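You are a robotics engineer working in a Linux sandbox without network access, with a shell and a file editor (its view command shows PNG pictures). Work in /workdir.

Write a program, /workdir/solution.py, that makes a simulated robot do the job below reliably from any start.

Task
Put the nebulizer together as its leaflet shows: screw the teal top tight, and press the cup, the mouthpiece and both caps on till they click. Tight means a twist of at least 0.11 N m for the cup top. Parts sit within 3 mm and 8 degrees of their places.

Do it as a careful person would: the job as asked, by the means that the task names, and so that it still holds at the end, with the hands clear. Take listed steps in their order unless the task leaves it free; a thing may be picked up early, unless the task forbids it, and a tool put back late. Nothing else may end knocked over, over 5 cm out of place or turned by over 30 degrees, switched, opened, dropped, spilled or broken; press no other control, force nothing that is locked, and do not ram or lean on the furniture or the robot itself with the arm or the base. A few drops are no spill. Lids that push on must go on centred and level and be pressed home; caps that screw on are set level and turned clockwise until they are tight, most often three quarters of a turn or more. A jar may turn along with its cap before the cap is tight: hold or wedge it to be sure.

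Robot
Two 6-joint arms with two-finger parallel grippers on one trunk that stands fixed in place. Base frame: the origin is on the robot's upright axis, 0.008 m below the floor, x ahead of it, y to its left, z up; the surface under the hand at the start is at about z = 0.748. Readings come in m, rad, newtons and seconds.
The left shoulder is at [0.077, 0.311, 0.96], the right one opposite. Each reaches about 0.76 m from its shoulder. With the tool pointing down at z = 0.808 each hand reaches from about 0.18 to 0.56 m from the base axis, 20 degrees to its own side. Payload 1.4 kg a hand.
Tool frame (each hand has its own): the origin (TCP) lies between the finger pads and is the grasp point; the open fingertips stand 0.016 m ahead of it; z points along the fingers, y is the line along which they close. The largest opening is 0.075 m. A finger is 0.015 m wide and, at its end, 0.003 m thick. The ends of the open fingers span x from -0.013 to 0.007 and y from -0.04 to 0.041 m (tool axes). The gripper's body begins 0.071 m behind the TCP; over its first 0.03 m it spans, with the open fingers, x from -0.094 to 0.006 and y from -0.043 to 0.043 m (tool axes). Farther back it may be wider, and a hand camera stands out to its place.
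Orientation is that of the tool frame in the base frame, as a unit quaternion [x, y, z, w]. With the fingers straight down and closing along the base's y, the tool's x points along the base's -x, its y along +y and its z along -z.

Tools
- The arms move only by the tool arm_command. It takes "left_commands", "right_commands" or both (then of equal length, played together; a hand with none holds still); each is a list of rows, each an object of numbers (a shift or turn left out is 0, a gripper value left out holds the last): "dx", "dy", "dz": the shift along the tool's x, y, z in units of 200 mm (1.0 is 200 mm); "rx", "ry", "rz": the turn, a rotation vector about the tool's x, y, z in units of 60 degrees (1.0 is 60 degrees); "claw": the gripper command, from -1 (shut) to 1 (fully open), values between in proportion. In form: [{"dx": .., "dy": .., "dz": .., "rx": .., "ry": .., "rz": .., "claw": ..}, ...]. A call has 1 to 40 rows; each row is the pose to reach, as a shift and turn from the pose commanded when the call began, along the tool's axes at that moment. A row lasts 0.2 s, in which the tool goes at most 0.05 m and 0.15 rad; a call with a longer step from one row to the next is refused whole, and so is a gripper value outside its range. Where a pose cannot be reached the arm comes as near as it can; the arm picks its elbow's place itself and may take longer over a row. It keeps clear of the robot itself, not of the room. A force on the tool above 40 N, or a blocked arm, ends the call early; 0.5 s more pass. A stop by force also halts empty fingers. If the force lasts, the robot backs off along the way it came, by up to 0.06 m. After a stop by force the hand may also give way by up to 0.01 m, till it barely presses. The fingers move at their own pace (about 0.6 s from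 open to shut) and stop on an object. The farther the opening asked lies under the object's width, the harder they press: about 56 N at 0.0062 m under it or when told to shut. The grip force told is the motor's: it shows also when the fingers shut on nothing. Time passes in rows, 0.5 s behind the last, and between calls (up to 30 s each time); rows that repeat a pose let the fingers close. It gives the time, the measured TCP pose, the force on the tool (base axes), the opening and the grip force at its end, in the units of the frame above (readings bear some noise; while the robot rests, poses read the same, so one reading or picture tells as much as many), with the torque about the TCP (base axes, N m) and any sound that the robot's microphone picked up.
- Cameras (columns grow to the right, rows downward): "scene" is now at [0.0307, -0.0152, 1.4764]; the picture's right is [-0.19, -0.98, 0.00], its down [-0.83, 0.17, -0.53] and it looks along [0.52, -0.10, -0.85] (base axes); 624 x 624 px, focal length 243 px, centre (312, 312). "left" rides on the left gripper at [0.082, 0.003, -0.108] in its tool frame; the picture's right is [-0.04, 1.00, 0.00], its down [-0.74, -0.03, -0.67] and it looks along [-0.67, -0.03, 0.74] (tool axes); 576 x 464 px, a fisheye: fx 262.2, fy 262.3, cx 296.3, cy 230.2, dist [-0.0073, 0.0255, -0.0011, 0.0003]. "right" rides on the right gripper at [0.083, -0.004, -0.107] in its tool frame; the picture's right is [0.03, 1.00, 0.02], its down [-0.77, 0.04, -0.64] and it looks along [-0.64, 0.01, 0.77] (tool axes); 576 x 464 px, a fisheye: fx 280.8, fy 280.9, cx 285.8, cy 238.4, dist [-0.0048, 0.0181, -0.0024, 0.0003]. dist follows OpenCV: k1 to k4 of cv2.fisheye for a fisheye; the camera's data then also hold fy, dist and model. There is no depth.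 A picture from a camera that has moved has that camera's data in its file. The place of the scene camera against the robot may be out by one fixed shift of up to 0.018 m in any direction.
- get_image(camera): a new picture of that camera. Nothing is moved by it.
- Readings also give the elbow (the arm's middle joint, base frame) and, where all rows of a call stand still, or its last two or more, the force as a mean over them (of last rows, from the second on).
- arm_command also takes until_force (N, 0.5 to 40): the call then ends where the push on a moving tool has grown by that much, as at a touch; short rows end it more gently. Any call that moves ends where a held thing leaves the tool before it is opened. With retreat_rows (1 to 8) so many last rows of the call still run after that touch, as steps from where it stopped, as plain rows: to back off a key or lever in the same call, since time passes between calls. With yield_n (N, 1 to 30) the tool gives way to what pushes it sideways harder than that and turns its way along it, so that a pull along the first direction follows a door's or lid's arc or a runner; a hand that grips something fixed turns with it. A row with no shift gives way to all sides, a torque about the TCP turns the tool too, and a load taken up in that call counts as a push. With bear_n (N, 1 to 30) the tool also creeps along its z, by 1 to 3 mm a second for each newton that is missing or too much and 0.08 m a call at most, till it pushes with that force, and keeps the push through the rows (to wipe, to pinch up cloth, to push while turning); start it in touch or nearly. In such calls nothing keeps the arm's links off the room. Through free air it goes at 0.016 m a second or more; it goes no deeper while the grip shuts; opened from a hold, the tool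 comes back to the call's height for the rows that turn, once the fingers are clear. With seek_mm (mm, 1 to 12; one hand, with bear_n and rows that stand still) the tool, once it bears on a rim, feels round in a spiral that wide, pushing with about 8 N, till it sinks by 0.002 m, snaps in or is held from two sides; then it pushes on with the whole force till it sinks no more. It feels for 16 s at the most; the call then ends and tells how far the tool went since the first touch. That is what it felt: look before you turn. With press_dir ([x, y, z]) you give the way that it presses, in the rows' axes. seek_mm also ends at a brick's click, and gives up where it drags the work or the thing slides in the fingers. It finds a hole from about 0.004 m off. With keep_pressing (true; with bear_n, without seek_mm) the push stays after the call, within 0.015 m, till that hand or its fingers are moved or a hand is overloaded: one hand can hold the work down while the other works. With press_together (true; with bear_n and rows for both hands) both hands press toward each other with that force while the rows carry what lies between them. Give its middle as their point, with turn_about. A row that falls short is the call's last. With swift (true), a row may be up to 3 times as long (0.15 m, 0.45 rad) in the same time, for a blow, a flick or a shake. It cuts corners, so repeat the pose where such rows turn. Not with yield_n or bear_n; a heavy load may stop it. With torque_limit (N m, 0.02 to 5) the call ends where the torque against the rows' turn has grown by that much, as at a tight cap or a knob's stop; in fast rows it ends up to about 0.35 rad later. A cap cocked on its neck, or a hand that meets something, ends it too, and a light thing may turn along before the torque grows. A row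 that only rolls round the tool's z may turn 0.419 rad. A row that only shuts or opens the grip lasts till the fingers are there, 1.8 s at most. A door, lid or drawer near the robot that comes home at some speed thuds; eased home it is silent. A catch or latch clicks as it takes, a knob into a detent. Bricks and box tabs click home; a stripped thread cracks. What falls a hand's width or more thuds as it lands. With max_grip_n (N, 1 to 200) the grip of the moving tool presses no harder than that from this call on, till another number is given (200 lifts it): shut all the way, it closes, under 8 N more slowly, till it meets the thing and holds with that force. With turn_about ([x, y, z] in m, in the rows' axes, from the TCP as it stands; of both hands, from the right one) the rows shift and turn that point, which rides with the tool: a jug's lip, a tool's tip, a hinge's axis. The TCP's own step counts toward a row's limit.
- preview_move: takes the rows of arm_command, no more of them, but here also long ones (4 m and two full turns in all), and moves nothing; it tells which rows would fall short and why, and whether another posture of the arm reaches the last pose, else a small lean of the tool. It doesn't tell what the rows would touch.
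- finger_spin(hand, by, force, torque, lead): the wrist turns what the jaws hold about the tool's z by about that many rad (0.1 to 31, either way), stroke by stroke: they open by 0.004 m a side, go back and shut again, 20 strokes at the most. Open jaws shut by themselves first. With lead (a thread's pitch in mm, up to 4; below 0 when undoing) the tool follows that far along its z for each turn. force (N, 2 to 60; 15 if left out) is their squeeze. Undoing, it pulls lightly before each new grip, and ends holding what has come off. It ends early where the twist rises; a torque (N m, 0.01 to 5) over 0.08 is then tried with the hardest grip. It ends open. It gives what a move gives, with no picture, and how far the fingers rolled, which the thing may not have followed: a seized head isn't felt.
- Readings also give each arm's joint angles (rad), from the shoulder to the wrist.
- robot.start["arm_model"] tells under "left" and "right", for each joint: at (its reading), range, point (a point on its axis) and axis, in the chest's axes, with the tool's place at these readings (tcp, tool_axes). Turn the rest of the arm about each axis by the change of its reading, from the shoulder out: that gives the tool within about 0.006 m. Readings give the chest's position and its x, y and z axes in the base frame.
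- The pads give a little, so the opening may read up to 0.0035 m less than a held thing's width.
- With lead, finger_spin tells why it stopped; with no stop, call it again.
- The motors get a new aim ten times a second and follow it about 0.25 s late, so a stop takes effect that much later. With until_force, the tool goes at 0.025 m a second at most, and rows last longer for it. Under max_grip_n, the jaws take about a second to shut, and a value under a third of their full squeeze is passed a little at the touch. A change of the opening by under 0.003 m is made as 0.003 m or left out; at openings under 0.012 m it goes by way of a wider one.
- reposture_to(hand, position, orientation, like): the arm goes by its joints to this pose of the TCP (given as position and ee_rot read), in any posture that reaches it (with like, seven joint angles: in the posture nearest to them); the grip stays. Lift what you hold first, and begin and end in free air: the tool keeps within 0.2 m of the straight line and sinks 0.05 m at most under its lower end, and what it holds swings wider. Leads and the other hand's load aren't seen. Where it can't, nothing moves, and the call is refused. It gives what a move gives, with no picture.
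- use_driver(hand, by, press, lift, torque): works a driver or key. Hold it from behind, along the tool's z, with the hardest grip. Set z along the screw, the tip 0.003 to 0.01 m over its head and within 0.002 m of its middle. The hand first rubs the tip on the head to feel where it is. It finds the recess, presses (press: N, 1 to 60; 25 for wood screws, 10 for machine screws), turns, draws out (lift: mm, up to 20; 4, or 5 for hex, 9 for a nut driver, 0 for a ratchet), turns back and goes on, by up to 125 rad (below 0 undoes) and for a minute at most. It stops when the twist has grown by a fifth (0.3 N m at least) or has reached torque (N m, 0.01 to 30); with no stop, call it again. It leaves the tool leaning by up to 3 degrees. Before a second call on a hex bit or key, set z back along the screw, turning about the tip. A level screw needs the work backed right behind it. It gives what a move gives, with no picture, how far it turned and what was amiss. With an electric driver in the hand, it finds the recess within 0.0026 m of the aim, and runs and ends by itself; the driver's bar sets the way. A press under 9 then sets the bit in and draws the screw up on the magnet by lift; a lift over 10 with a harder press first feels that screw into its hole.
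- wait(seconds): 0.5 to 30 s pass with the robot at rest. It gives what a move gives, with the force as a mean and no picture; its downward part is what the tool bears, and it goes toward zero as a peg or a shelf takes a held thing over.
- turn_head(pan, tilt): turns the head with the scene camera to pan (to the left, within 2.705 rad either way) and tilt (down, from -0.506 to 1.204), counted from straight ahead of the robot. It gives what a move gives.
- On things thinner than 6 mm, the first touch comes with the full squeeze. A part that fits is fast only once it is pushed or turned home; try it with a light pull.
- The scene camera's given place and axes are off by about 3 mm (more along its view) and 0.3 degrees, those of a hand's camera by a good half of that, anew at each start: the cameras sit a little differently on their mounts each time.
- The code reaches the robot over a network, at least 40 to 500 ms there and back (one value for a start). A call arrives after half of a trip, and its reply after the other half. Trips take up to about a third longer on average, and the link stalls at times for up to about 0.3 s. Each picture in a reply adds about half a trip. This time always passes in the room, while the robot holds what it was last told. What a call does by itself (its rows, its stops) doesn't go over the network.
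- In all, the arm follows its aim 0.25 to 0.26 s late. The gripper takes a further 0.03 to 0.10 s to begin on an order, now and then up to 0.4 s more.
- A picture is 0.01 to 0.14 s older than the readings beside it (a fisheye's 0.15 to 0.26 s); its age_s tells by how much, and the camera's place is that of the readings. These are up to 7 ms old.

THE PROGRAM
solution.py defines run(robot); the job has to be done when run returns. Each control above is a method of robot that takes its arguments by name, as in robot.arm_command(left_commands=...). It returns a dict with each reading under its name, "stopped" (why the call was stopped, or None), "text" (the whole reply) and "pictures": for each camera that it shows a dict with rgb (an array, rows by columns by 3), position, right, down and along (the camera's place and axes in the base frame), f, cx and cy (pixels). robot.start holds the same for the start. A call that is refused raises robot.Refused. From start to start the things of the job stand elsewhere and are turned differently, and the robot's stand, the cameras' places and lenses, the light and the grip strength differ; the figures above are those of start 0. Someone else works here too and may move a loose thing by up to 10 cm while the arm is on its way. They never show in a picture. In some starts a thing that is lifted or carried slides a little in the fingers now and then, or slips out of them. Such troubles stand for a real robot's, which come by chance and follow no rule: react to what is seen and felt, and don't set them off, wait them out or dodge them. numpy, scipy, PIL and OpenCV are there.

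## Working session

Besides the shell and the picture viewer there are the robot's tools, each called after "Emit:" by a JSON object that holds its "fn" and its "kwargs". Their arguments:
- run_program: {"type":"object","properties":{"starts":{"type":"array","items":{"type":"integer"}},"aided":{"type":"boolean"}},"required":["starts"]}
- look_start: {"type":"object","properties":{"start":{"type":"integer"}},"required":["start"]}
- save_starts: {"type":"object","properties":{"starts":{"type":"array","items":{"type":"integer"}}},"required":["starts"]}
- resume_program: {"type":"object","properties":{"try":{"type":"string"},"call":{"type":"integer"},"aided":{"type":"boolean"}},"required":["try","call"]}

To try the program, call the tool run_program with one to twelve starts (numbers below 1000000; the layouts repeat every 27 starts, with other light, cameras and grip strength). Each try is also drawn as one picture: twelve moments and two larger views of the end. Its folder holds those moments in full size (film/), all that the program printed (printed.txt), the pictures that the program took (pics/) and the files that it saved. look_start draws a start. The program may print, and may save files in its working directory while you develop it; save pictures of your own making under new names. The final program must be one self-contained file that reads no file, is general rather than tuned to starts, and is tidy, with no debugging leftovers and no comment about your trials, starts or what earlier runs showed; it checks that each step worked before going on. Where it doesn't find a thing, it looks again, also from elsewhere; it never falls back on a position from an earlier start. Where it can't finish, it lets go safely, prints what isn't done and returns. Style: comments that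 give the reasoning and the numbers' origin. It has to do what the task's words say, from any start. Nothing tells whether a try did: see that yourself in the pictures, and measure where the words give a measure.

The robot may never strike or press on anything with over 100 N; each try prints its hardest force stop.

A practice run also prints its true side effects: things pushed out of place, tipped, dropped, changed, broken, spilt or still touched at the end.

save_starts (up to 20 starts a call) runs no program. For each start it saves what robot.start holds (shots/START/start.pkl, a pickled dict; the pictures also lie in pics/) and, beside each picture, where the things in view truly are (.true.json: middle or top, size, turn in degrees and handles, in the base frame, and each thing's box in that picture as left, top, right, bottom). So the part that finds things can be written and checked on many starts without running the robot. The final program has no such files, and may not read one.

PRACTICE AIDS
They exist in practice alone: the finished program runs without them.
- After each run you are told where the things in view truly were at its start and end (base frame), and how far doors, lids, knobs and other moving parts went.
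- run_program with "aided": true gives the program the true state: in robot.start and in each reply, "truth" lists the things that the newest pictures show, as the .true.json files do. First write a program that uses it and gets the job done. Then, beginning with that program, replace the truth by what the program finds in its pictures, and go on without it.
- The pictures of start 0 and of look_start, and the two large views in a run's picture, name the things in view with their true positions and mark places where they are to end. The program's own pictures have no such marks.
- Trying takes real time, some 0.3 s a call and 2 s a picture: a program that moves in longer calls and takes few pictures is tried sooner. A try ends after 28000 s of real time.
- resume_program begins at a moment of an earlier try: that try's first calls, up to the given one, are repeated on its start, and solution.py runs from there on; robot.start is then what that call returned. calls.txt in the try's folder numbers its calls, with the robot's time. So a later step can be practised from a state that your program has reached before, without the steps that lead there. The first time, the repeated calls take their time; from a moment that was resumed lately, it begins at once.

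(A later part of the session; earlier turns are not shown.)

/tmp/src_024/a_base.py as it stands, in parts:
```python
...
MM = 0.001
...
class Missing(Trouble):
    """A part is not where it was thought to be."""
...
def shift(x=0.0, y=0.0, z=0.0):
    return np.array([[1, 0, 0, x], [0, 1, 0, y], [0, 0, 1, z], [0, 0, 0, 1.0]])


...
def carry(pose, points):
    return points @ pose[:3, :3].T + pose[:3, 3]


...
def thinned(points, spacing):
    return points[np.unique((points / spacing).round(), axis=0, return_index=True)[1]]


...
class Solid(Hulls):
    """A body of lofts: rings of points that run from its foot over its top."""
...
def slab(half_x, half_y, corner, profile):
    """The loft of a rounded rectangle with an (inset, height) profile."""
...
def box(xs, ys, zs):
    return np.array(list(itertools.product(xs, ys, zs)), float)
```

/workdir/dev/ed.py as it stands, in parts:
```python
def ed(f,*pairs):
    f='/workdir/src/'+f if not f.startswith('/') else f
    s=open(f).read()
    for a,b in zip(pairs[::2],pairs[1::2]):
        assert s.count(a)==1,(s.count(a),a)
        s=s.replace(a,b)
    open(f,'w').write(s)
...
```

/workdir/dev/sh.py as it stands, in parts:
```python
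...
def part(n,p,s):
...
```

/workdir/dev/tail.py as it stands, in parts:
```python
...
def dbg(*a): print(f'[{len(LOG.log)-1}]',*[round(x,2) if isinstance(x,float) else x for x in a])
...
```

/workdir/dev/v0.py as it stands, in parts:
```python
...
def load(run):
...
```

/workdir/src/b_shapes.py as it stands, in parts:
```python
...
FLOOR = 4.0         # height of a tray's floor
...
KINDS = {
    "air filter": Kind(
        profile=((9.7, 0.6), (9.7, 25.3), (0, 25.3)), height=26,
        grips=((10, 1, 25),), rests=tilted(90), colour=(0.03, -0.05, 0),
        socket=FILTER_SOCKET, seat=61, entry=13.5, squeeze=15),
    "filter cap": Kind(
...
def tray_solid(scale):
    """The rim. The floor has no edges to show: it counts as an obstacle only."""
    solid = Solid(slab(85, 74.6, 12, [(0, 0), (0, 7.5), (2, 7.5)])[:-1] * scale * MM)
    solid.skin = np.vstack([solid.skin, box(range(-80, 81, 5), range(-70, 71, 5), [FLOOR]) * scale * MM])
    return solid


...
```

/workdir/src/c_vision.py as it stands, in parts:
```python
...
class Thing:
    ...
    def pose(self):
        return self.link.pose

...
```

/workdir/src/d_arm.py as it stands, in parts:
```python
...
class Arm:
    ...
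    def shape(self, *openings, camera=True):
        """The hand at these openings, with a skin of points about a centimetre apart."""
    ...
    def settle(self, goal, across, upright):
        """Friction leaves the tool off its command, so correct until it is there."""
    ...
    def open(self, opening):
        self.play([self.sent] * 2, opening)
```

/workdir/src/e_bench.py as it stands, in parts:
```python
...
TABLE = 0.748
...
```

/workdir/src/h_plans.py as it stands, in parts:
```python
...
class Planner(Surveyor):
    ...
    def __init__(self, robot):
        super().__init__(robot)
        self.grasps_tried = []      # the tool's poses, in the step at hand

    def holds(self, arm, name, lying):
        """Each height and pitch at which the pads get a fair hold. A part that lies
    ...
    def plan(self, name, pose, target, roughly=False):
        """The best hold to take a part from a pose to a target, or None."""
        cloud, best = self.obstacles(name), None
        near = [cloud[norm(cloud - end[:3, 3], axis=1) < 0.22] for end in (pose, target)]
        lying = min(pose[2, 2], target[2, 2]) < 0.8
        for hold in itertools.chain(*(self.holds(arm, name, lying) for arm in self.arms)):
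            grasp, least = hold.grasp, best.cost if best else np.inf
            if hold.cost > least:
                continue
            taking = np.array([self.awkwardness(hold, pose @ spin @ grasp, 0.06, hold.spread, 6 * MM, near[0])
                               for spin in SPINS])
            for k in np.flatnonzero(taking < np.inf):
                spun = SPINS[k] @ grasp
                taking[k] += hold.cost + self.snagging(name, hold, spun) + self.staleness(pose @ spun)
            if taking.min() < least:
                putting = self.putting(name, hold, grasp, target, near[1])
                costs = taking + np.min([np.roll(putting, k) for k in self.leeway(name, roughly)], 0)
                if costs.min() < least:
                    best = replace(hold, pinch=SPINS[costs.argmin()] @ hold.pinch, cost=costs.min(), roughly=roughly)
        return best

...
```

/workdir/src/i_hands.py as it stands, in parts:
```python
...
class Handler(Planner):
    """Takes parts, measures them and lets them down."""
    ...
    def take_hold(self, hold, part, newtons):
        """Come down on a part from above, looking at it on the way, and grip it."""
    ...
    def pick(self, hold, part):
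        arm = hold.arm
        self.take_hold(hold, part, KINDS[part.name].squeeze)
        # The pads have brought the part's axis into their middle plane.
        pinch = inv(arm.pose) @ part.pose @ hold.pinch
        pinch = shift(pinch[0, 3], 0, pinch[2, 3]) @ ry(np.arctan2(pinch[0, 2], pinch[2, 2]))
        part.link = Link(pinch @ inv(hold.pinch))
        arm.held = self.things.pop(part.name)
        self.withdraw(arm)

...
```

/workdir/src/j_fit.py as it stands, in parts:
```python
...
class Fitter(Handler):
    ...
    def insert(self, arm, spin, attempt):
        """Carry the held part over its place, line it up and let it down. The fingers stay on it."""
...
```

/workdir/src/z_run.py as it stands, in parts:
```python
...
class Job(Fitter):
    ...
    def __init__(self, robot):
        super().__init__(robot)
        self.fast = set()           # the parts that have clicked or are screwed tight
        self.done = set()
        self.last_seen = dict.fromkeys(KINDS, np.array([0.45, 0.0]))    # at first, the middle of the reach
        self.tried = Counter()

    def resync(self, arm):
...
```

```bash
cd /workdir; python - <<'E'
import pickle,os
for r,c in (('018_start57',578),('018_start59',618),('018_start61',511),('020_start74',543)):
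    f=f'runs/{r}/log.pkl'
    if not os.path.exists(f): print(r,'no log');continue
    L=pickle.load(open(f,'rb'))
    print(r,[(i,L[i][2].get('right_gripper_width'),L[i][2].get('right_position',[0,0,0])[2]) for i in range(c-1,c+10) if L[i][0]!='get_image'])
E
grep -h -A3 "== valve" runs/018_start*/printed.txt | grep -E "==|grip" | cut -c1-90; grep -h -A6 "== valve" runs/018_start5[4-8]/printed.txt | grep grip; df -h /workdir | tail -1
```

```text
018_start57 [(577, 0.046, 0.7554), (578, 0.0308, 0.7567), (579, 0.0286, 0.8013), (581, 0.0286, 0.8009), (584, 0.0286, 0.9734)]
018_start59 [(618, 0.0292, 0.7658), (619, 0.0292, 0.792), (621, 0.0275, 0.7919), (624, 0.0275, 0.9691), (627, 0.0275, 0.962)]
018_start61 [(510, 0.0445, 0.7675), (511, 0.0297, 0.7676), (512, 0.0291, 0.7958), (515, 0.0291, 0.7957), (518, 0.0269, 0.9783)]
020_start74 [(542, 0.0428, 0.7502), (543, 0.0279, 0.7502), (544, 0.0279, 0.7505), (545, 0.0279, 0.7509), (546, 0.0279, 0.752), (547, 0.0279, 0.7577), (548, 0.0257, 0.7694), (549, 0.0257, 0.781), (550, 0.0254, 0.9614), (551, 0.0254, 0.9613)]
[513] == valve cap ('right', 28, 14, 5.2)
[522] grip 26.2 27.36 56.0
[644] == valve cap ('right', 28, 14, 5.4)
[657] grip 26.7 27.57 54.1
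[543] == valve cap ('right', 35, 15, 5.2)
[560] == valve cap ('right', 35, 17, 5.2)
[578] grip 30.8 30.08 55.6
[642] == valve cap ('right', 42, 17, 5.4)
[651] grip 26.6 28.05 55.4
[596] == valve cap ('right', 35, 17, 5.6)
[610] == valve cap ('right', 35, 14, 5.5)
[618] grip 29.2 27.94 54.3
[492] == valve cap ('right', 42, 14, 5.4)
[506] == valve cap ('right', 42, 14, 5.1)
[519] grip 26.9 27.93 58.6
[500] == valve cap ('right', 35, 14, 5.3)
[511] grip 29.7 28.54 53.9
[448] == valve cap ('right', 35, 17, 5.4)
[462] == valve cap ('right', 35, 15, 5.3)
[474] grip 28.2 29.58 52.0
[515] == valve cap ('right', 42, 14, 5.2)
[525] grip 27.4 28.7 59.1
[430] == valve cap ('right', 28, 14, 5.0)
[444] == valve cap ('right', 28, 14, 4.8)
[455] grip 27.2 28.26 51.7
[541] == valve cap ('right', 28, 15, 4.5)
[551] grip 29.8 31.35 52.1
[522] grip 26.2 27.36 56.0
[657] grip 26.7 27.57 54.1
[578] grip 30.8 30.08 55.6
[651] grip 26.6 28.05 55.4
/dev/vda        252G   23G   59G  28% /
```

```bash
cd /workdir; python - <<'E'
import sys;sys.path.insert(0,'dev')
from ed import *
ed('b_shapes.py','''    solid = Solid(slab(85, 74.6, 12, [(0, 0), (0, 7.5), (2, 7.5)])[:-1] * scale * MM)
    solid.skin = np.vstack([solid.skin, box(range(-80, 81, 5), range(-70, 71, 5), [FLOOR]) * scale * MM])
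''','''    rings = slab(85, 74.6, 12, [(0, 0), (0, 7.5), (2, 7.5)])[:-1] * scale * MM
    solid = Solid(rings)
    # A fingertip's corner would fit between the loft's own points along the top.
    top = thinned(np.linspace(rings[2:], np.roll(rings[2:], 1, 1), 8).reshape(-1, 3), 1.5 * MM)
    solid.skin = np.vstack([solid.skin, top, box(range(-80, 81, 5), range(-70, 71, 5), [FLOOR]) * scale * MM])
''')
ed('h_plans.py','''        self.grasps_tried = []      # the tool's poses, in the step at hand
''','''        self.grasps_tried = []      # the tool's poses, in the step at hand
        self.tried = Counter()      # and how often each thing has happened in it
''','''        lying = min(pose[2, 2], target[2, 2]) < 0.8
''','''        lying = min(pose[2, 2], target[2, 2]) < 0.8
        # Twice the 3 mm by which a hand may be off, and more once that has proved too little.
        margin = (6 + 3 * self.tried["caught"]) * MM
''','hold.spread, 6 * MM, near[0])','hold.spread, margin, near[0])')
ed('z_run.py','''        self.tried = Counter()
''','')
ed('i_hands.py','''        self.take_hold(hold, part, KINDS[part.name].squeeze)
        # The pads''','''        self.take_hold(hold, part, KINDS[part.name].squeeze)
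        # The pads give about 1.3 mm. If that does not show, they have also caught
        # something else, such as a tray's 2 mm rim, and would lift it along.
        if arm.opening > hold.width + 0.2 * MM:
            self.tried["caught"] += 1
            raise Missing(f"the fingers have caught more than the {part.name}")
        # The pads''')
E
cat dev/x_drop.py | head -40
cat > dev/x_low.py <<'E'


# ---- experiment: first grasp of the valve cap too low
_sh=Handler.shut_on
def _low(self,hold,part,n):
    if part.name=='valve cap' and not self.tried['x']:
        self.tried['x']=1;a=hold.arm
        a.settle(shift(z=-4.5*MM)@a.pose,1.2*MM,0.8*MM);dbg('LOWERED',(carry(a.pose,a.shape(hold.width).corners)[:,2].min()-TABLE)*1e3)
    return _sh(self,hold,part,n)
Handler.shut_on=_low
E
dev/mk.sh x_low.py; python -c "
for s in range(243,300): print(s,s%27,end=' | ')"
```

```text
# ---- experiment: let go of parts on purpose, to test the recovery
_pick=Handler.pick;_dropped=set()
def _pick_drop(self,hold,part):
    _pick(self,hold,part)
    h=int(self.robot.start['pictures']['scene']['rgb'].sum());i=list(KINDS).index(part.name)
    if i>=2*(h%4) and part.name not in _dropped:
        _dropped.add(part.name);arm=hold.arm;held,arm.held=arm.held,None
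        if (h//4+i)%2: arm.play([shift(-0.07,0.03*arm.mirror,0.02)@arm.sent]*2)
        arm.open(arm.opening+0.012);arm.grip(15);arm.held=held;dbg('DROPPED',part.name,arm.opening*1e3)
        arm.play([arm.sent])
Handler.pick=_pick_drop
2248 solution.py
243 0 | 244 1 | 245 2 | 246 3 | 247 4 | 248 5 | 249 6 | 250 7 | 251 8 | 252 9 | 253 10 | 254 11 | 255 12 | 256 13 | 257 14 | 258 15 | 259 16 | 260 17 | 261 18 | 262 19 | 263 20 | 264 21 | 265 22 | 266 23 | 267 24 | 268 25 | 269 26 | 270 0 | 271 1 | 272 2 | 273 3 | 274 4 | 275 5 | 276 6 | 277 7 | 278 8 | 279 9 | 280 10 | 281 11 | 282 12 | 283 13 | 284 14 | 285 15 | 286 16 | 287 17 | 288 18 | 289 19 | 290 20 | 291 21 | 292 22 | 293 23 | 294 24 | 295 25 | 296 26 | 297 0 | 298 1 | 299 2 | 
```

Emit:
{"fn": "run_program", "kwargs": {"starts": [221,223,237,229], "aided": true}}

```text
start 221: the program ran to its end; ended at 1324 s after 694 calls; force stops 0; side effects: none; picture: runs/032_start221/film.png
truly, at the start (base frame, m): nebulizer compressor middle [0.551, -0.011, 0.771], turned -89.0 degrees; air filter middle [0.44, 0.179, 0.748], turned -72.0 degrees; saline vial middle [0.445, 0.247, 0.76], turned 65.0 degrees; mist baffle middle [0.483, 0.19, 0.758], turned 110.0 degrees; filter cap middle [0.416, 0.277, 0.751], turned 5.0 degrees; medicine cup middle [0.52, -0.179, 0.764], turned -137.0 degrees; cup top middle [0.565, -0.333, 0.752], turned -76.0 degrees; mouthpiece middle [0.586, -0.208, 0.749], turned -177.0 degrees; valve cap middle [0.592, -0.139, 0.744], turned 167.0 degrees; nebulizer filter tray middle [0.461, 0.228, 0.741], turned -72.0 degrees
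truly, at the end (base frame, m): nebulizer compressor middle [0.551, -0.011, 0.771], turned -89.0 degrees; saline vial middle [0.523, 0.042, 0.815], turned 54.0 degrees; mist baffle middle [0.56, -0.057, 0.838], turned 97.0 degrees; filter cap middle [0.575, 0.043, 0.806], turned -25.0 degrees; medicine cup middle [0.56, -0.057, 0.822], turned -118.0 degrees; cup top middle [0.56, -0.057, 0.859], turned 71.0 degrees; mouthpiece middle [0.54, -0.057, 0.889], turned -91.0 degrees; valve cap middle [0.56, -0.057, 0.913], turned 112.0 degrees; nebulizer filter tray middle [0.461, 0.228, 0.741], turned -72.0 degrees; nebulizer cup tray middle [0.557, -0.212, 0.742], turned -77.0 degrees

start 223: the program ran to its end; ended at 938 s after 646 calls; force stops 0; side effects: none; picture: runs/032_start223/film.png
truly, at the start (base frame, m): nebulizer compressor middle [0.503, -0.004, 0.789], turned -82.0 degrees; air filter middle [0.428, 0.236, 0.766], turned -142.0 degrees; saline vial middle [0.514, 0.27, 0.778], turned 85.0 degrees; mist baffle middle [0.491, 0.202, 0.776], turned -53.0 degrees; filter cap middle [0.477, 0.282, 0.769], turned 114.0 degrees; medicine cup middle [0.456, -0.196, 0.781], turned 88.0 degrees; cup top middle [0.48, -0.256, 0.774], turned 83.0 degrees; mouthpiece middle [0.55, -0.239, 0.767], turned -92.0 degrees; valve cap middle [0.563, -0.158, 0.761], turned 131.0 degrees; nebulizer filter tray middle [0.473, 0.234, 0.759], turned -97.0 degrees; nebulizer cup tray middle [0.517, -0.229, 0.76], turned -84.0 degrees
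truly, at the end (base frame, m): nebulizer compressor middle [0.503, -0.004, 0.789], turned -82.0 degrees; saline vial middle [0.469, 0.046, 0.834], turned 44.0 degrees; mist baffle middle [0.517, -0.05, 0.857], turned -75.0 degrees; filter cap middle [0.521, 0.054, 0.825], turned 91.0 degrees; medicine cup middle [0.517, -0.05, 0.841], turned 98.0 degrees; cup top middle [0.517, -0.05, 0.879], turned 168.0 degrees; mouthpiece middle [0.497, -0.053, 0.909], turned -81.0 degrees; valve cap middle [0.517, -0.05, 0.934], turned 94.0 degrees; nebulizer filter tray middle [0.471, 0.235, 0.759], turned -96.0 degrees; nebulizer cup tray middle [0.506, -0.225, 0.76], turned -91.0 degrees

start 237: the program ran to its end; ended at 981 s after 643 calls; force stops 0; side effects: none; picture: runs/032_start237/film.png
truly, at the start (base frame, m): nebulizer compressor middle [0.545, -0.029, 0.785], turned -107.0 degrees; air filter middle [0.551, 0.18, 0.762], turned -104.0 degrees; saline vial middle [0.57, 0.269, 0.774], turned -71.0 degrees; mist baffle middle [0.587, 0.224, 0.772], turned 98.0 degrees; filter cap middle [0.532, 0.214, 0.765], turned -59.0 degrees; medicine cup middle [0.451, -0.211, 0.769], turned 131.0 degrees; cup top middle [0.471, -0.362, 0.766], turned 159.0 degrees; mouthpiece middle [0.498, -0.251, 0.773], turned 161.0 degrees; valve cap middle [0.529, -0.175, 0.758], turned 45.0 degrees; nebulizer cup tray middle [0.47, -0.221, 0.756], turned -109.0 degrees
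truly, at the end (base frame, m): nebulizer compressor middle [0.546, -0.029, 0.785], turned -107.0 degrees; saline vial middle [0.537, 0.028, 0.827], turned -108.0 degrees; mist baffle middle [0.539, -0.074, 0.85], turned 80.0 degrees; filter cap middle [0.585, 0.014, 0.819], turned -93.0 degrees; medicine cup middle [0.539, -0.075, 0.834], turned -64.0 degrees; cup top middle [0.539, -0.075, 0.871], turned 127.0 degrees; mouthpiece middle [0.52, -0.069, 0.9], turned -105.0 degrees; valve cap middle [0.539, -0.075, 0.924], turned 55.0 degrees; nebulizer cup tray middle [0.469, -0.222, 0.756], turned -109.0 degrees; nebulizer filter tray middle [0.577, 0.222, 0.755], turned -95.0 degrees

start 229: the program ran to its end; ended at 1084 s after 624 calls; force stops 0; side effects: none; picture: runs/032_start229/film.png
truly, at the start (base frame, m): nebulizer compressor middle [0.509, 0.035, 0.787], turned -91.0 degrees; air filter middle [0.487, 0.255, 0.763], turned -88.0 degrees; saline vial middle [0.566, 0.304, 0.776], turned -166.0 degrees; mist baffle middle [0.55, 0.266, 0.773], turned -169.0 degrees; filter cap middle [0.51, 0.316, 0.766], turned 115.0 degrees; medicine cup middle [0.462, -0.161, 0.779], turned -65.0 degrees; cup top middle [0.466, -0.315, 0.767], turned 4.0 degrees; mouthpiece middle [0.543, -0.21, 0.775], turned 171.0 degrees; valve cap middle [0.571, -0.125, 0.758], turned -77.0 degrees; nebulizer filter tray middle [0.522, 0.278, 0.755], turned -79.0 degrees; nebulizer cup tray middle [0.509, -0.183, 0.757], turned -99.0 degrees
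truly, at the end (base frame, m): nebulizer compressor middle [0.509, 0.035, 0.787], turned -91.0 degrees; saline vial middle [0.482, 0.093, 0.834], turned 161.0 degrees; mist baffle middle [0.516, -0.014, 0.858], turned 160.0 degrees; filter cap middle [0.537, 0.092, 0.825], turned 100.0 degrees; medicine cup middle [0.516, -0.014, 0.841], turned -53.0 degrees; cup top middle [0.516, -0.014, 0.881], turned -126.0 degrees; mouthpiece middle [0.495, -0.015, 0.913], turned -89.0 degrees; valve cap middle [0.516, -0.014, 0.939], turned -65.0 degrees; nebulizer filter tray middle [0.522, 0.278, 0.755], turned -79.0 degrees; nebulizer cup tray middle [0.499, -0.177, 0.757], turned -103.0 degrees
```

```bash
cd /workdir; for s in 221 223 237 229; do echo "#### $s"; grep -E "TROUBLE|^[a-z ]+: " runs/032_start$s/printed.txt | cut -c1-150; sed -n '/== valve/,$p' runs/032_start$s/printed.txt | grep -vE "shade|votes|inspect" | cut -c1-170 | head -32; done
```

```text
#### 221
[623] == valve cap ('right', 42, 19, 10.7)
[623] detour 12.04
[627] ms [0.57 0.63 0.59] [-1.3 -0.3  0.2] [-3.5  0.1  0.5  0.8  0.  -0.2] E 85.5 28.0 3.8 t2 y88 T 85.4 27.8 4.5 t0 y-103
[636] exposure 1.0 1.0
[637] ms [0.41 0.51 0.64] [ 0.3 -0.1 -0.8] [-0.4 -0.3  0.4  0.5  0.1  0.6] E 85.9 27.7 4.2 t2 y88 T 85.4 27.8 4.5 t0 y-103
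[641] LOWERED 5.91
[642] grip 26.9 27.94 53.8
[653] ms [0.37 0.43 0.   0.  ] [ 0.3 -0.8  1.4] [-0.4 -0.2  0.5] [-1.   0.  -0.1  0.1  0.4  0. ] E -0.7 -0.1 215.4 t2 y30 T -1.2 0.2 215.2 t4 y-159
[657] ms [0.32 0.4  0.   0.  ] [-0.2  0.2 -0.1] [-0.2 -0.1  0.3] [-0.1 -0.  -0.   0.2  0.   0. ] E -1.0 -0.1 201.5 t2 y30 T -1.2 0.2 200.6 t4 y-159
[663] ms [0.28 0.33 0.   0.  ] [-0.   0.7 -0.2] [-0.   0.   0.1] [ 0.1 -0.1 -0.1  0.1 -0.4  0. ] E -1.0 -0.6 192.7 t1 y30 T -1.3 -0.8 192.3 t3 y-159
[672] lowered 9 rubs 0 stalled 5.68 [-0.6  -0.48 -1.39] T -0.2 1.2 182.0 t3 y-160
[674] ms [0.27 0.33 0.   0.  ] [-0.3 -0.  -0.4] [-0.2 -0.2  0.1] [-0.2 -0.   0.  -0.  -0.1  0. ] E -0.2 0.8 182.0 t0 y30 T -0.2 1.2 182.0 t3 y-160
[675] p 5 [ 0.18  1.39 -1.55] [-2.5 -0.9  5.1]
[676] p 10 [-0.92  1.49 -3.75] [ 0.2  0.8 10.9]
   !677 None ['heard: snap']
[677] p 15 [-3.22  1.39 -7.15] [ 0.4  1.2 14.9]
[687] ms [0.6 0.5 0.  0. ] [-0.  -1.1  0.8] [0.  0.4 1.5] [ 0.2 -0.3  0.5  0.8 -0.2  0. ] E 0.2 0.2 180.5 t1 y30 T -0.2 0.2 179.9 t0 y-159
The nebulizer is assembled.
END calls 695 pics 148 cpu 627
                                                                                                                                                                          
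#### 223
valve cap: the fingers have caught more than the valve cap
[560] TROUBLE fetch
[541] == valve cap ('right', 49, 23, 11.5)
[541] detour 11.87
[545] ms [0.43 0.45 0.63] [ 0.6 -0.8  0.2] [-0.7  0.2  0.4  0.1 -1.2 -0.2] E 115.3 30.7 3.4 t1 y84 T 115.3 30.3 3.2 t0 y-147
[552] exposure 1.0 1.0
[553] ms [0.25 0.51 0.46] [ 0.  -0.4  0. ] [ 0.1 -0.4  0.3  0.1 -0.4 -0.2] E 115.7 30.8 3.7 t2 y84 T 115.3 30.3 3.2 t0 y-147
[559] LOWERED 6.82
[560] grip 29.2 28.55 54.3
valve cap: the fingers have caught more than the valve cap
[560] TROUBLE fetch
[580] find valve cap 0.59 [ 559.14 -151.77  759.2 ] 1.0
[580] == valve cap ('right', 49, 23, 14.4)
[583] ms [0.37 0.74 0.47] [-1.3  0.4  2.3] [-0.2  1.1  0.7  0.9 -0.  -0. ] E 116.0 30.9 4.1 t1 y85 T 116.3 30.1 3.2 t0 y-143
[587] exposure 1.0 1.0
[588] ms [0.25 0.59 0.52] [ 0.1  0.  -0.2] [-0.5 -1.1  0.   0.8 -0.1  0.2] E 117.0 30.2 4.2 t2 y85 T 116.3 30.1 3.2 t0 y-143
[595] grip 27.0 28.55 54.0
[606] ms [0.52 0.55 0.21 0.8 ] [-0.5 -0.4  0.6] [-0.3  0.4 -0.4] [ 1.5  0.2  0.  -0.1  2.2  0. ] E -0.9 3.1 218.4 t3 y45 T -1.4 2.6 216.5 t3 y176
[612] ms [0.54 0.5  0.21 0.8 ] [-0.1  0.6  0. ] [ 0.1  0.3 -0.1] [ 0.   0.   0.  -0.1  0.2  0. ] E -0.7 0.6 203.0 t1 y45 T -0.7 0.4 201.2 t1 y176
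[617] ms [0.5  0.45 0.21 0.8 ] [-0.6  0.2  0. ] [-0.3 -0.1 -0.3] [-0.2  0.1 -0.1 -0.2  0.3  0. ] E -0.6 0.3 195.9 t1 y45 T -0.9 -0.6 194.1 t2 y176
[625] lowered 8 rubs 0 stalled 1.12 [-0.   -0.74 -1.42] T 0.3 0.3 179.9 t2 y176
[627] ms [0.41 0.48 0.21 0.8 ] [ 0.  -0.9 -0.5] [-0.1 -0.1  0.1] [-0.4  0.  -0.7  0.  -2.4  0. ] E 0.1 0.6 181.0 t3 y45 T 0.3 0.3 179.9 t2 y176
[628] p 5 [ 0.44 -1.47  5.6 ] [-3.  -1.8  6.7]
[629] p 10 [-0.66 -0.57  4.1 ] [-1.3 -1.3 12.3]
   !630 None ['heard: snap']
[630] p 15 [-1.86 -2.87  1.  ] [-3.4 -1.6 15.6]
[639] ms [0.48 0.58 0.21 0.79] [0. 2. 1.] [0.  0.2 0.1] [ 0.  -0.2  0.6  1.   0.   0. ] E -0.2 0.4 180.6 t1 y45 T 0.1 -0.7 178.9 t0 y176
The nebulizer is assembled.
END calls 647 pics 151 cpu 235
                                                                                                                                                                          
#### 237
[577] == valve cap ('right', 49, 21, 7.8)
[581] ms [0.51 0.7  0.49] [-2.9  0.4  2.4] [-0.1  0.4  0.8  1.4 -0.4 -0. ] E 105.1 20.9 4.4 t1 y109 T 106.4 19.0 4.7 t0 y151
[586] exposure 1.0 1.0
[587] ms [0.3  0.48 0.38] [-0.3  0.3  0.3] [-0.6 -0.2  0.4  1.  -0.2  0. ] E 105.5 20.3 4.8 t2 y109 T 106.4 19.0 4.7 t0 y151
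[590] LOWERED 7.11
[591] grip 26.0 27.38 59.8
[602] ms [0.2  0.25 0.64 0.74] [-1.   0.   0.1] [-0.3 -0.3 -1. ] [ 1.   0.  -0.2  0.4 -1.3  0. ] E -0.7 0.0 229.7 t2 y120 T -0.3 -1.4 229.6 t1 y162
[607] ms [0.26 0.27 0.64 0.74] [-0.2  0.  -0.1] [-0.1  0.  -0.1] [ 0.1 -0.1  0.   0.2  0.1  0. ] E 0.4 -0.2 202.6 t2 y120 T 1.0 -2.1 202.0 t2 y162
[611] ms [0.22 0.24 0.64 0.74] [ 0.5 -0.4 -0. ] [-0. -0. -0.] [ 0.3 -0.  -0.   0.1 -0.1  0. ] E 0.7 0.1 195.5 t2 y120 T 0.7 -1.1 195.7 t2 y161
[620] lowered 9 rubs 0 stalled 5.04 [-2.08 -1.49 -1.22] T -0.6 -0.4 181.9 t1 y162
[622] ms [0.17 0.24 0.64 0.74] [-0.1  0.2 -0.6] [-0.2 -0.3 -0.2] [-0.6  0.1 -0.5  0.1 -2.3  0. ] E -0.9 0.7 181.3 t5 y120 T -0.6 -0.4 181.9 t1 y162
[623] p 5 [ 2.77  1.38 10.72] [-1.  -0.9  5.6]
[624] p 10 [1.97 0.98 8.62] [-1.1 -0.7 12.2]
   !625 None ['heard: snap']
[625] p 15 [0.47 0.48 5.22] [-1.4 -1.5 16.8]
[636] ms [0.48 0.56 0.63 0.74] [0.1 2.1 2.3] [ 0.3 -0.2  0. ] [-0.2  0.1  0.7  0.2  1.1  0. ] E -0.1 0.5 180.7 t1 y120 T 0.7 -1.1 180.8 t0 y162
The nebulizer is assembled.
END calls 644 pics 139 cpu 148
                                                                                                                                                                          
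#### 229
valve cap: the fingers have caught more than the valve cap
[541] TROUBLE fetch
[523] == valve cap ('right', 49, 22, 9.6)
[523] detour 10.0
[527] ms [0.57 0.76 0.51] [-0.7 -1.3  1.5] [-0.6 -0.6  0.   1.2 -0.2 -0.2] E 108.0 55.1 3.2 t1 y91 T 108.1 54.0 3.7 t0 y13
[535] exposure 1.0 0.78
[536] ms [0.21 0.55 0.56] [-2.4  1.6  1.6] [-0.6  2.1  0.8 -1.4  0.4 -0.1] E 105.9 54.5 4.0 t0 y91 T 108.1 54.0 3.7 t0 y13
[540] LOWERED 6.8
[541] grip 31.5 29.7 59.6
valve cap: the fingers have caught more than the valve cap
[541] TROUBLE fetch
[562] find valve cap 0.62 [ 565.88 -124.    759.31] 1.0
[562] == valve cap ('right', 49, 24, 14.8)
[565] ms [0.5  0.55 0.53] [-0.9 -0.6  0.6] [ 0.4  0.5  0.9  0.4 -0.9  0.1] E 108.8 55.1 4.0 t1 y90 T 109.0 54.0 3.7 t0 y11
[569] exposure 1.0 1.0
[570] ms [0.26 0.51 0.45] [-0.4  0.  -0.1] [-0.1 -0.3  0.1  0.2 -0.2  0. ] E 109.0 55.0 4.1 t1 y90 T 109.0 54.0 3.7 t0 y11
[571] grip 28.6 29.7 59.8
[582] ms [0.54 0.58 0.22 0.72] [-0.1 -0.4 -0.1] [0.2 0.2 0.2] [ 0.3  0.1 -0.3 -0.3  2.6  0. ] E 1.1 1.1 216.5 t4 y104 T 0.6 0.4 216.6 t3 y25
[587] ms [0.49 0.52 0.2  0.74] [ 0.1 -0.3  0.1] [0.1 0.5 0.2] [ 0.3  0.  -0.1 -0.1  0.2  0. ] E 0.5 0.7 200.9 t0 y105 T -0.4 0.3 201.0 t1 y26
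[592] ms [0.52 0.5  0.2  0.71] [-0.4  0.3  0.1] [-0.4  0.3 -0.2] [-0.   0.   0.1 -0.2  0.3  0. ] E 0.2 0.3 194.5 t0 y105 T -0.4 -0.6 194.1 t1 y26
[602] lowered 10 rubs 0 stalled 5.35 [-0.13 -0.21 -1.06] T -0.4 -0.6 181.4 t2 y26
[604] ms [0.42 0.49 0.2  0.73] [-0.4  0.3 -0.4] [-0.1  0.1  0. ] [-0.3  0.1 -0.8 -0.2 -2.3  0. ] E -0.4 0.4 180.9 t3 y105 T -0.4 -0.6 181.4 t2 y26
[605] p 5 [0.44 0.03 4.74] [-0.1 -0.5  7.9]
[606] p 10 [ 0.34 -0.97  2.64] [-0.8 -0.9 12.3]
   !607 None ['heard: snap']
[607] p 15 [-1.86 -1.67 -0.96] [-1.6 -1.1 17. ]
[617] ms [0.55 0.58 0.2  0.74] [ 0.5 -1.1  0.7] [0.1 0.3 0.5] [ 0.  -0.2  0.5  0.9  0.   0. ] E 0.1 0.2 180.5 t1 y105 T -0.4 -0.6 180.5 t1 y26
The nebulizer is assembled.
END calls 625 pics 140 cpu 236
                                                                                                                                                                          
```

```bash
cd /workdir; dev/final.sh; cp solution.py dev/solution_033.py; diff dev/solution_027.py solution.py
```

```text
undefined set()
once []
attr never read set()
2180 lines; over 120: 0
355,356c355,359
<     solid = Solid(slab(85, 74.6, 12, [(0, 0), (0, 7.5), (2, 7.5)])[:-1] * scale * MM)
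<     solid.skin = np.vstack([solid.skin, box(range(-80, 81, 5), range(-70, 71, 5), [FLOOR]) * scale * MM])
---
>     rings = slab(85, 74.6, 12, [(0, 0), (0, 7.5), (2, 7.5)])[:-1] * scale * MM
>     solid = Solid(rings)
>     # A fingertip's corner would fit between the loft's own points along the top.
>     top = thinned(np.linspace(rings[2:], np.roll(rings[2:], 1, 1), 8).reshape(-1, 3), 1.5 * MM)
>     solid.skin = np.vstack([solid.skin, top, box(range(-80, 81, 5), range(-70, 71, 5), [FLOOR]) * scale * MM])
1552a1556
>         self.tried = Counter()      # and how often each thing has happened in it
1612a1617,1618
>         # Twice the 3 mm by which a hand may be off, and more once that has proved too little.
>         margin = (6 + 3 * self.tried["caught"]) * MM
1617c1623
<             taking = np.array([self.awkwardness(hold, pose @ spin @ grasp, 0.06, hold.spread, 6 * MM, near[0])
---
>             taking = np.array([self.awkwardness(hold, pose @ spin @ grasp, 0.06, hold.spread, margin, near[0])
1777a1784,1788
>         # The pads give about 1.3 mm. If that does not show, they have also caught
>         # something else, such as a tray's 2 mm rim, and would lift it along.
>         if arm.opening > hold.width + 0.2 * MM:
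>             self.tried["caught"] += 1
>             raise Missing(f"the fingers have caught more than the {part.name}")
1993d2003
<         self.tried = Counter()
```

Emit:
{"fn": "run_program", "kwargs": {"starts": [243,244,245,246,247,248,249,250,251]}}

```text
start 243: the program ran to its end; ended at 777 s after 554 calls; force stops 0; side effects: none; picture: runs/033_start243/film.png
truly, at the start (base frame, m): nebulizer compressor middle [0.518, -0.033, 0.786], turned -111.0 degrees; air filter middle [0.499, 0.211, 0.764], turned 72.0 degrees; saline vial middle [0.566, 0.278, 0.775], turned 14.0 degrees; mist baffle middle [0.572, 0.175, 0.773], turned 88.0 degrees; filter cap middle [0.487, 0.273, 0.766], turned 80.0 degrees; medicine cup middle [0.42, -0.24, 0.771], turned -27.0 degrees; cup top middle [0.429, -0.293, 0.771], turned -159.0 degrees; mouthpiece middle [0.502, -0.264, 0.775], turned -178.0 degrees; valve cap middle [0.488, -0.187, 0.759], turned 169.0 degrees; nebulizer cup tray middle [0.465, -0.247, 0.757], turned -88.0 degrees; nebulizer filter tray middle [0.532, 0.221, 0.756], turned -96.0 degrees
truly, at the end (base frame, m): nebulizer compressor middle [0.518, -0.033, 0.786], turned -111.0 degrees; saline vial middle [0.511, 0.026, 0.829], turned -17.0 degrees; mist baffle middle [0.508, -0.078, 0.851], turned 82.0 degrees; filter cap middle [0.559, 0.008, 0.82], turned 59.0 degrees; medicine cup middle [0.509, -0.078, 0.835], turned -64.0 degrees; cup top middle [0.509, -0.078, 0.872], turned -50.0 degrees; mouthpiece middle [0.49, -0.071, 0.901], turned -109.0 degrees; valve cap middle [0.509, -0.077, 0.925], turned 103.0 degrees; nebulizer cup tray middle [0.461, -0.247, 0.757], turned -88.0 degrees; nebulizer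 filter tray middle [0.526, 0.223, 0.756], turned -96.0 degrees
The nebulizer is assembled.

start 244: the program ran to its end; ended at 1320 s after 747 calls; force stops 0; side effects: none; picture: runs/033_start244/film.png
truly, at the start (base frame, m): nebulizer compressor middle [0.548, -0.08, 0.784], turned -112.0 degrees; air filter middle [0.527, 0.138, 0.761], turned -22.0 degrees; saline vial middle [0.592, 0.157, 0.773], turned -138.0 degrees; mist baffle middle [0.587, 0.093, 0.771], turned 171.0 degrees; filter cap middle [0.524, 0.206, 0.764], turned 100.0 degrees; medicine cup middle [0.434, -0.25, 0.768], turned 108.0 degrees; cup top middle [0.423, -0.409, 0.765], turned 31.0 degrees; mouthpiece middle [0.492, -0.294, 0.773], turned 152.0 degrees; valve cap middle [0.516, -0.213, 0.757], turned 74.0 degrees; nebulizer cup tray middle [0.47, -0.26, 0.755], turned -118.0 degrees
truly, at the end (base frame, m): nebulizer compressor middle [0.548, -0.08, 0.784], turned -112.0 degrees; saline vial middle [0.543, -0.021, 0.827], turned -159.0 degrees; mist baffle middle [0.538, -0.126, 0.85], turned 150.0 degrees; filter cap middle [0.591, -0.04, 0.819], turned 93.0 degrees; medicine cup middle [0.538, -0.125, 0.834], turned -142.0 degrees; cup top middle [0.538, -0.125, 0.871], turned 41.0 degrees; mouthpiece middle [0.52, -0.117, 0.9], turned -114.0 degrees; valve cap middle [0.538, -0.125, 0.924], turned 37.0 degrees; nebulizer cup tray middle [0.468, -0.26, 0.755], turned -119.0 degrees; nebulizer filter tray middle [0.561, 0.161, 0.754], turned -107.0 degrees
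medicine cup: the medicine cup has not gone into its place
The nebulizer is assembled.

start 245: the program ran to its end; ended at 941 s after 614 calls; force stops 0; side effects: none; picture: runs/033_start245/film.png
truly, at the start (base frame, m): nebulizer compressor middle [0.535, 0.073, 0.778], turned -86.0 degrees; air filter middle [0.432, 0.266, 0.754], turned -81.0 degrees; saline vial middle [0.468, 0.358, 0.766], turned 97.0 degrees; mist baffle middle [0.477, 0.291, 0.764], turned -109.0 degrees; filter cap middle [0.432, 0.339, 0.757], turned 144.0 degrees; medicine cup middle [0.526, -0.089, 0.77], turned 178.0 degrees; cup top middle [0.522, -0.158, 0.762], turned -110.0 degrees; mouthpiece middle [0.597, -0.153, 0.766], turned 179.0 degrees; valve cap middle [0.611, -0.09, 0.749], turned -168.0 degrees; nebulizer filter tray middle [0.462, 0.313, 0.746], turned -81.0 degrees
truly, at the end (base frame, m): nebulizer compressor middle [0.535, 0.073, 0.778], turned -86.0 degrees; saline vial middle [0.502, 0.126, 0.823], turned 69.0 degrees; mist baffle middle [0.546, 0.026, 0.847], turned -134.0 degrees; filter cap middle [0.557, 0.131, 0.814], turned 119.0 degrees; medicine cup middle [0.547, 0.025, 0.83], turned -180.0 degrees; cup top middle [0.547, 0.025, 0.87], turned 149.0 degrees; mouthpiece middle [0.526, 0.024, 0.901], turned -86.0 degrees; valve cap middle [0.547, 0.025, 0.926], turned -134.0 degrees; nebulizer filter tray middle [0.462, 0.313, 0.746], turned -81.0 degrees
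The nebulizer is assembled.

start 246: the program ran to its end; ended at 824 s after 604 calls; force stops 0; side effects: none; picture: runs/033_start246/film.png
truly, at the start (base frame, m): nebulizer compressor middle [0.596, -0.12, 0.776], turned -113.0 degrees; air filter middle [0.548, 0.088, 0.752], turned -92.0 degrees; saline vial middle [0.625, 0.172, 0.764], turned -174.0 degrees; mist baffle middle [0.637, 0.134, 0.762], turned 45.0 degrees; filter cap middle [0.55, 0.163, 0.755], turned 62.0 degrees; medicine cup middle [0.488, -0.294, 0.768], turned -145.0 degrees; cup top middle [0.478, -0.379, 0.76], turned -42.0 degrees; mouthpiece middle [0.56, -0.361, 0.764], turned 178.0 degrees; valve cap middle [0.559, -0.273, 0.747], turned 112.0 degrees; nebulizer cup tray middle [0.521, -0.339, 0.745], turned -92.0 degrees
truly, at the end (base frame, m): nebulizer compressor middle [0.596, -0.12, 0.776], turned -113.0 degrees; saline vial middle [0.592, -0.056, 0.823], turned 163.0 degrees; mist baffle middle [0.584, -0.169, 0.848], turned 7.0 degrees; filter cap middle [0.643, -0.077, 0.814], turned 40.0 degrees; medicine cup middle [0.584, -0.169, 0.831], turned -139.0 degrees; cup top middle [0.584, -0.169, 0.871], turned -28.0 degrees; mouthpiece middle [0.564, -0.161, 0.903], turned -113.0 degrees; valve cap middle [0.584, -0.169, 0.929], turned 60.0 degrees; nebulizer cup tray middle [0.517, -0.339, 0.745], turned -92.0 degrees
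The nebulizer is assembled.

start 247: the program ran to its end; ended at 874 s after 616 calls; force stops 0; side effects: none; picture: runs/033_start247/film.png
truly, at the start (base frame, m): nebulizer compressor middle [0.557, 0.043, 0.785], turned -88.0 degrees; air filter middle [0.456, 0.204, 0.763], turned 94.0 degrees; saline vial middle [0.52, 0.24, 0.774], turned 52.0 degrees; mist baffle middle [0.533, 0.177, 0.772], turned -77.0 degrees; filter cap middle [0.494, 0.282, 0.766], turned 145.0 degrees; medicine cup middle [0.531, -0.24, 0.77], turned 103.0 degrees; cup top middle [0.543, -0.343, 0.767], turned 108.0 degrees; mouthpiece middle [0.572, -0.198, 0.774], turned -158.0 degrees; valve cap middle [0.538, -0.144, 0.758], turned 95.0 degrees; nebulizer filter tray middle [0.505, 0.241, 0.755], turned -85.0 degrees; nebulizer cup tray middle [0.531, -0.194, 0.757], turned -68.0 degrees
truly, at the end (base frame, m): nebulizer compressor middle [0.557, 0.043, 0.785], turned -88.0 degrees; saline vial middle [0.528, 0.096, 0.829], turned 41.0 degrees; mist baffle middle [0.567, -0.002, 0.853], turned -103.0 degrees; filter cap middle [0.58, 0.098, 0.821], turned 117.0 degrees; medicine cup middle [0.567, -0.003, 0.836], turned -87.0 degrees; cup top middle [0.567, -0.003, 0.874], turned 165.0 degrees; mouthpiece middle [0.547, -0.003, 0.904], turned -89.0 degrees; valve cap middle [0.567, -0.003, 0.928], turned 97.0 degrees; nebulizer filter tray middle [0.505, 0.241, 0.755], turned -85.0 degrees; nebulizer cup tray middle [0.528, -0.194, 0.757], turned -69.0 degrees
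The nebulizer is assembled.

start 248: the program ran to its end; ended at 1026 s after 676 calls; force stops 0; side effects: none; picture: runs/033_start248/film.png
truly, at the start (base frame, m): nebulizer compressor middle [0.551, -0.011, 0.771], turned -89.0 degrees; air filter middle [0.44, 0.179, 0.748], turned -72.0 degrees; saline vial middle [0.445, 0.247, 0.76], turned 65.0 degrees; mist baffle middle [0.483, 0.19, 0.758], turned 110.0 degrees; filter cap middle [0.416, 0.277, 0.751], turned 5.0 degrees; medicine cup middle [0.52, -0.179, 0.764], turned -137.0 degrees; cup top middle [0.565, -0.333, 0.752], turned -76.0 degrees; mouthpiece middle [0.586, -0.208, 0.749], turned -177.0 degrees; valve cap middle [0.592, -0.139, 0.744], turned 167.0 degrees; nebulizer filter tray middle [0.461, 0.228, 0.741], turned -72.0 degrees
truly, at the end (base frame, m): nebulizer compressor middle [0.551, -0.011, 0.771], turned -89.0 degrees; saline vial middle [0.523, 0.041, 0.815], turned 49.0 degrees; mist baffle middle [0.56, -0.058, 0.838], turned 81.0 degrees; filter cap middle [0.575, 0.043, 0.806], turned -22.0 degrees; medicine cup middle [0.56, -0.057, 0.822], turned -117.0 degrees; cup top middle [0.56, -0.057, 0.859], turned 65.0 degrees; mouthpiece middle [0.54, -0.058, 0.889], turned -87.0 degrees; valve cap middle [0.56, -0.057, 0.913], turned 169.0 degrees; nebulizer filter tray middle [0.461, 0.228, 0.741], turned -72.0 degrees; nebulizer cup tray middle [0.557, -0.213, 0.742], turned -77.0 degrees; grey wash basket middle [0.674, 0.519, 0.783], turned -76.0 degrees
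The nebulizer is assembled.

start 249: the program ran to its end; ended at 880 s after 602 calls; force stops 0; side effects: none; picture: runs/033_start249/film.png
truly, at the start (base frame, m): nebulizer compressor middle [0.528, 0.075, 0.776], turned -87.0 degrees; air filter middle [0.388, 0.26, 0.754], turned -30.0 degrees; saline vial middle [0.462, 0.388, 0.765], turned -152.0 degrees; mist baffle middle [0.473, 0.27, 0.763], turned -76.0 degrees; filter cap middle [0.386, 0.367, 0.757], turned -14.0 degrees; medicine cup middle [0.506, -0.092, 0.769], turned -95.0 degrees; cup top middle [0.565, -0.271, 0.758], turned -179.0 degrees; mouthpiece middle [0.57, -0.157, 0.765], turned 175.0 degrees; valve cap middle [0.567, -0.092, 0.749], turned -163.0 degrees; nebulizer filter tray middle [0.431, 0.316, 0.746], turned -81.0 degrees
truly, at the end (base frame, m): nebulizer compressor middle [0.528, 0.074, 0.776], turned -88.0 degrees; saline vial middle [0.499, 0.127, 0.82], turned 167.0 degrees; mist baffle middle [0.538, 0.029, 0.843], turned -89.0 degrees; filter cap middle [0.551, 0.129, 0.811], turned -29.0 degrees; medicine cup middle [0.538, 0.029, 0.827], turned -76.0 degrees; cup top middle [0.538, 0.029, 0.864], turned -117.0 degrees; mouthpiece middle [0.518, 0.028, 0.894], turned -87.0 degrees; valve cap middle [0.538, 0.029, 0.918], turned -160.0 degrees; nebulizer filter tray middle [0.431, 0.317, 0.746], turned -80.0 degrees; nebulizer cup tray middle [0.532, -0.133, 0.748], turned -94.0 degrees; grey wash basket middle [0.627, 0.619, 0.796], turned -75.0 degrees
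valve cap: the valve cap is no longer where it was
The nebulizer is assembled.

start 250: the program ran to its end; ended at 1086 s after 733 calls; force stops 0; side effects: none; picture: runs/033_start250/film.png
truly, at the start (base frame, m): nebulizer compressor middle [0.503, -0.004, 0.789], turned -82.0 degrees; air filter middle [0.428, 0.236, 0.766], turned -142.0 degrees; saline vial middle [0.514, 0.27, 0.778], turned 85.0 degrees; mist baffle middle [0.491, 0.202, 0.776], turned -53.0 degrees; filter cap middle [0.477, 0.282, 0.769], turned 114.0 degrees; medicine cup middle [0.456, -0.196, 0.781], turned 88.0 degrees; cup top middle [0.48, -0.256, 0.774], turned 83.0 degrees; mouthpiece middle [0.55, -0.239, 0.767], turned -92.0 degrees; valve cap middle [0.563, -0.158, 0.761], turned 131.0 degrees; nebulizer filter tray middle [0.473, 0.234, 0.759], turned -97.0 degrees; nebulizer cup tray middle [0.517, -0.229, 0.76], turned -84.0 degrees
truly, at the end (base frame, m): nebulizer compressor middle [0.503, -0.004, 0.789], turned -82.0 degrees; saline vial middle [0.469, 0.047, 0.834], turned 34.0 degrees; mist baffle middle [0.517, -0.049, 0.857], turned -75.0 degrees; filter cap middle [0.521, 0.054, 0.825], turned 93.0 degrees; medicine cup middle [0.517, -0.049, 0.841], turned 99.0 degrees; cup top middle [0.517, -0.049, 0.879], turned 119.0 degrees; mouthpiece middle [0.497, -0.053, 0.91], turned -80.0 degrees; valve cap middle [0.517, -0.049, 0.934], turned -177.0 degrees; nebulizer filter tray middle [0.472, 0.234, 0.759], turned -97.0 degrees; nebulizer cup tray middle [0.517, -0.229, 0.76], turned -84.0 degrees
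air filter: the air filter is no longer where it was
valve cap: the valve cap is no longer where it was
The nebulizer is assembled.

start 251: the program ran to its end; ended at 841 s after 603 calls; force stops 0; side effects: none; picture: runs/033_start251/film.png
truly, at the start (base frame, m): nebulizer compressor middle [0.56, -0.17, 0.785], turned -94.0 degrees; air filter middle [0.507, 0.022, 0.761], turned -99.0 degrees; saline vial middle [0.616, 0.105, 0.773], turned -36.0 degrees; mist baffle middle [0.573, 0.053, 0.771], turned 67.0 degrees; filter cap middle [0.507, 0.107, 0.764], turned 11.0 degrees; medicine cup middle [0.45, -0.334, 0.777], turned 38.0 degrees; cup top middle [0.419, -0.398, 0.769], turned -134.0 degrees; mouthpiece middle [0.503, -0.414, 0.773], turned 164.0 degrees; valve cap middle [0.501, -0.325, 0.756], turned 156.0 degrees; nebulizer cup tray middle [0.471, -0.385, 0.755], turned -106.0 degrees
truly, at the end (base frame, m): nebulizer compressor middle [0.56, -0.171, 0.785], turned -94.0 degrees; saline vial middle [0.536, -0.113, 0.831], turned -81.0 degrees; mist baffle middle [0.565, -0.22, 0.855], turned 47.0 degrees; filter cap middle [0.59, -0.116, 0.822], turned -23.0 degrees; medicine cup middle [0.565, -0.22, 0.838], turned 54.0 degrees; cup top middle [0.565, -0.22, 0.877], turned -177.0 degrees; mouthpiece middle [0.544, -0.218, 0.909], turned -95.0 degrees; valve cap middle [0.565, -0.22, 0.934], turned 92.0 degrees; nebulizer cup tray middle [0.463, -0.383, 0.755], turned -105.0 degrees
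The nebulizer is assembled.
```

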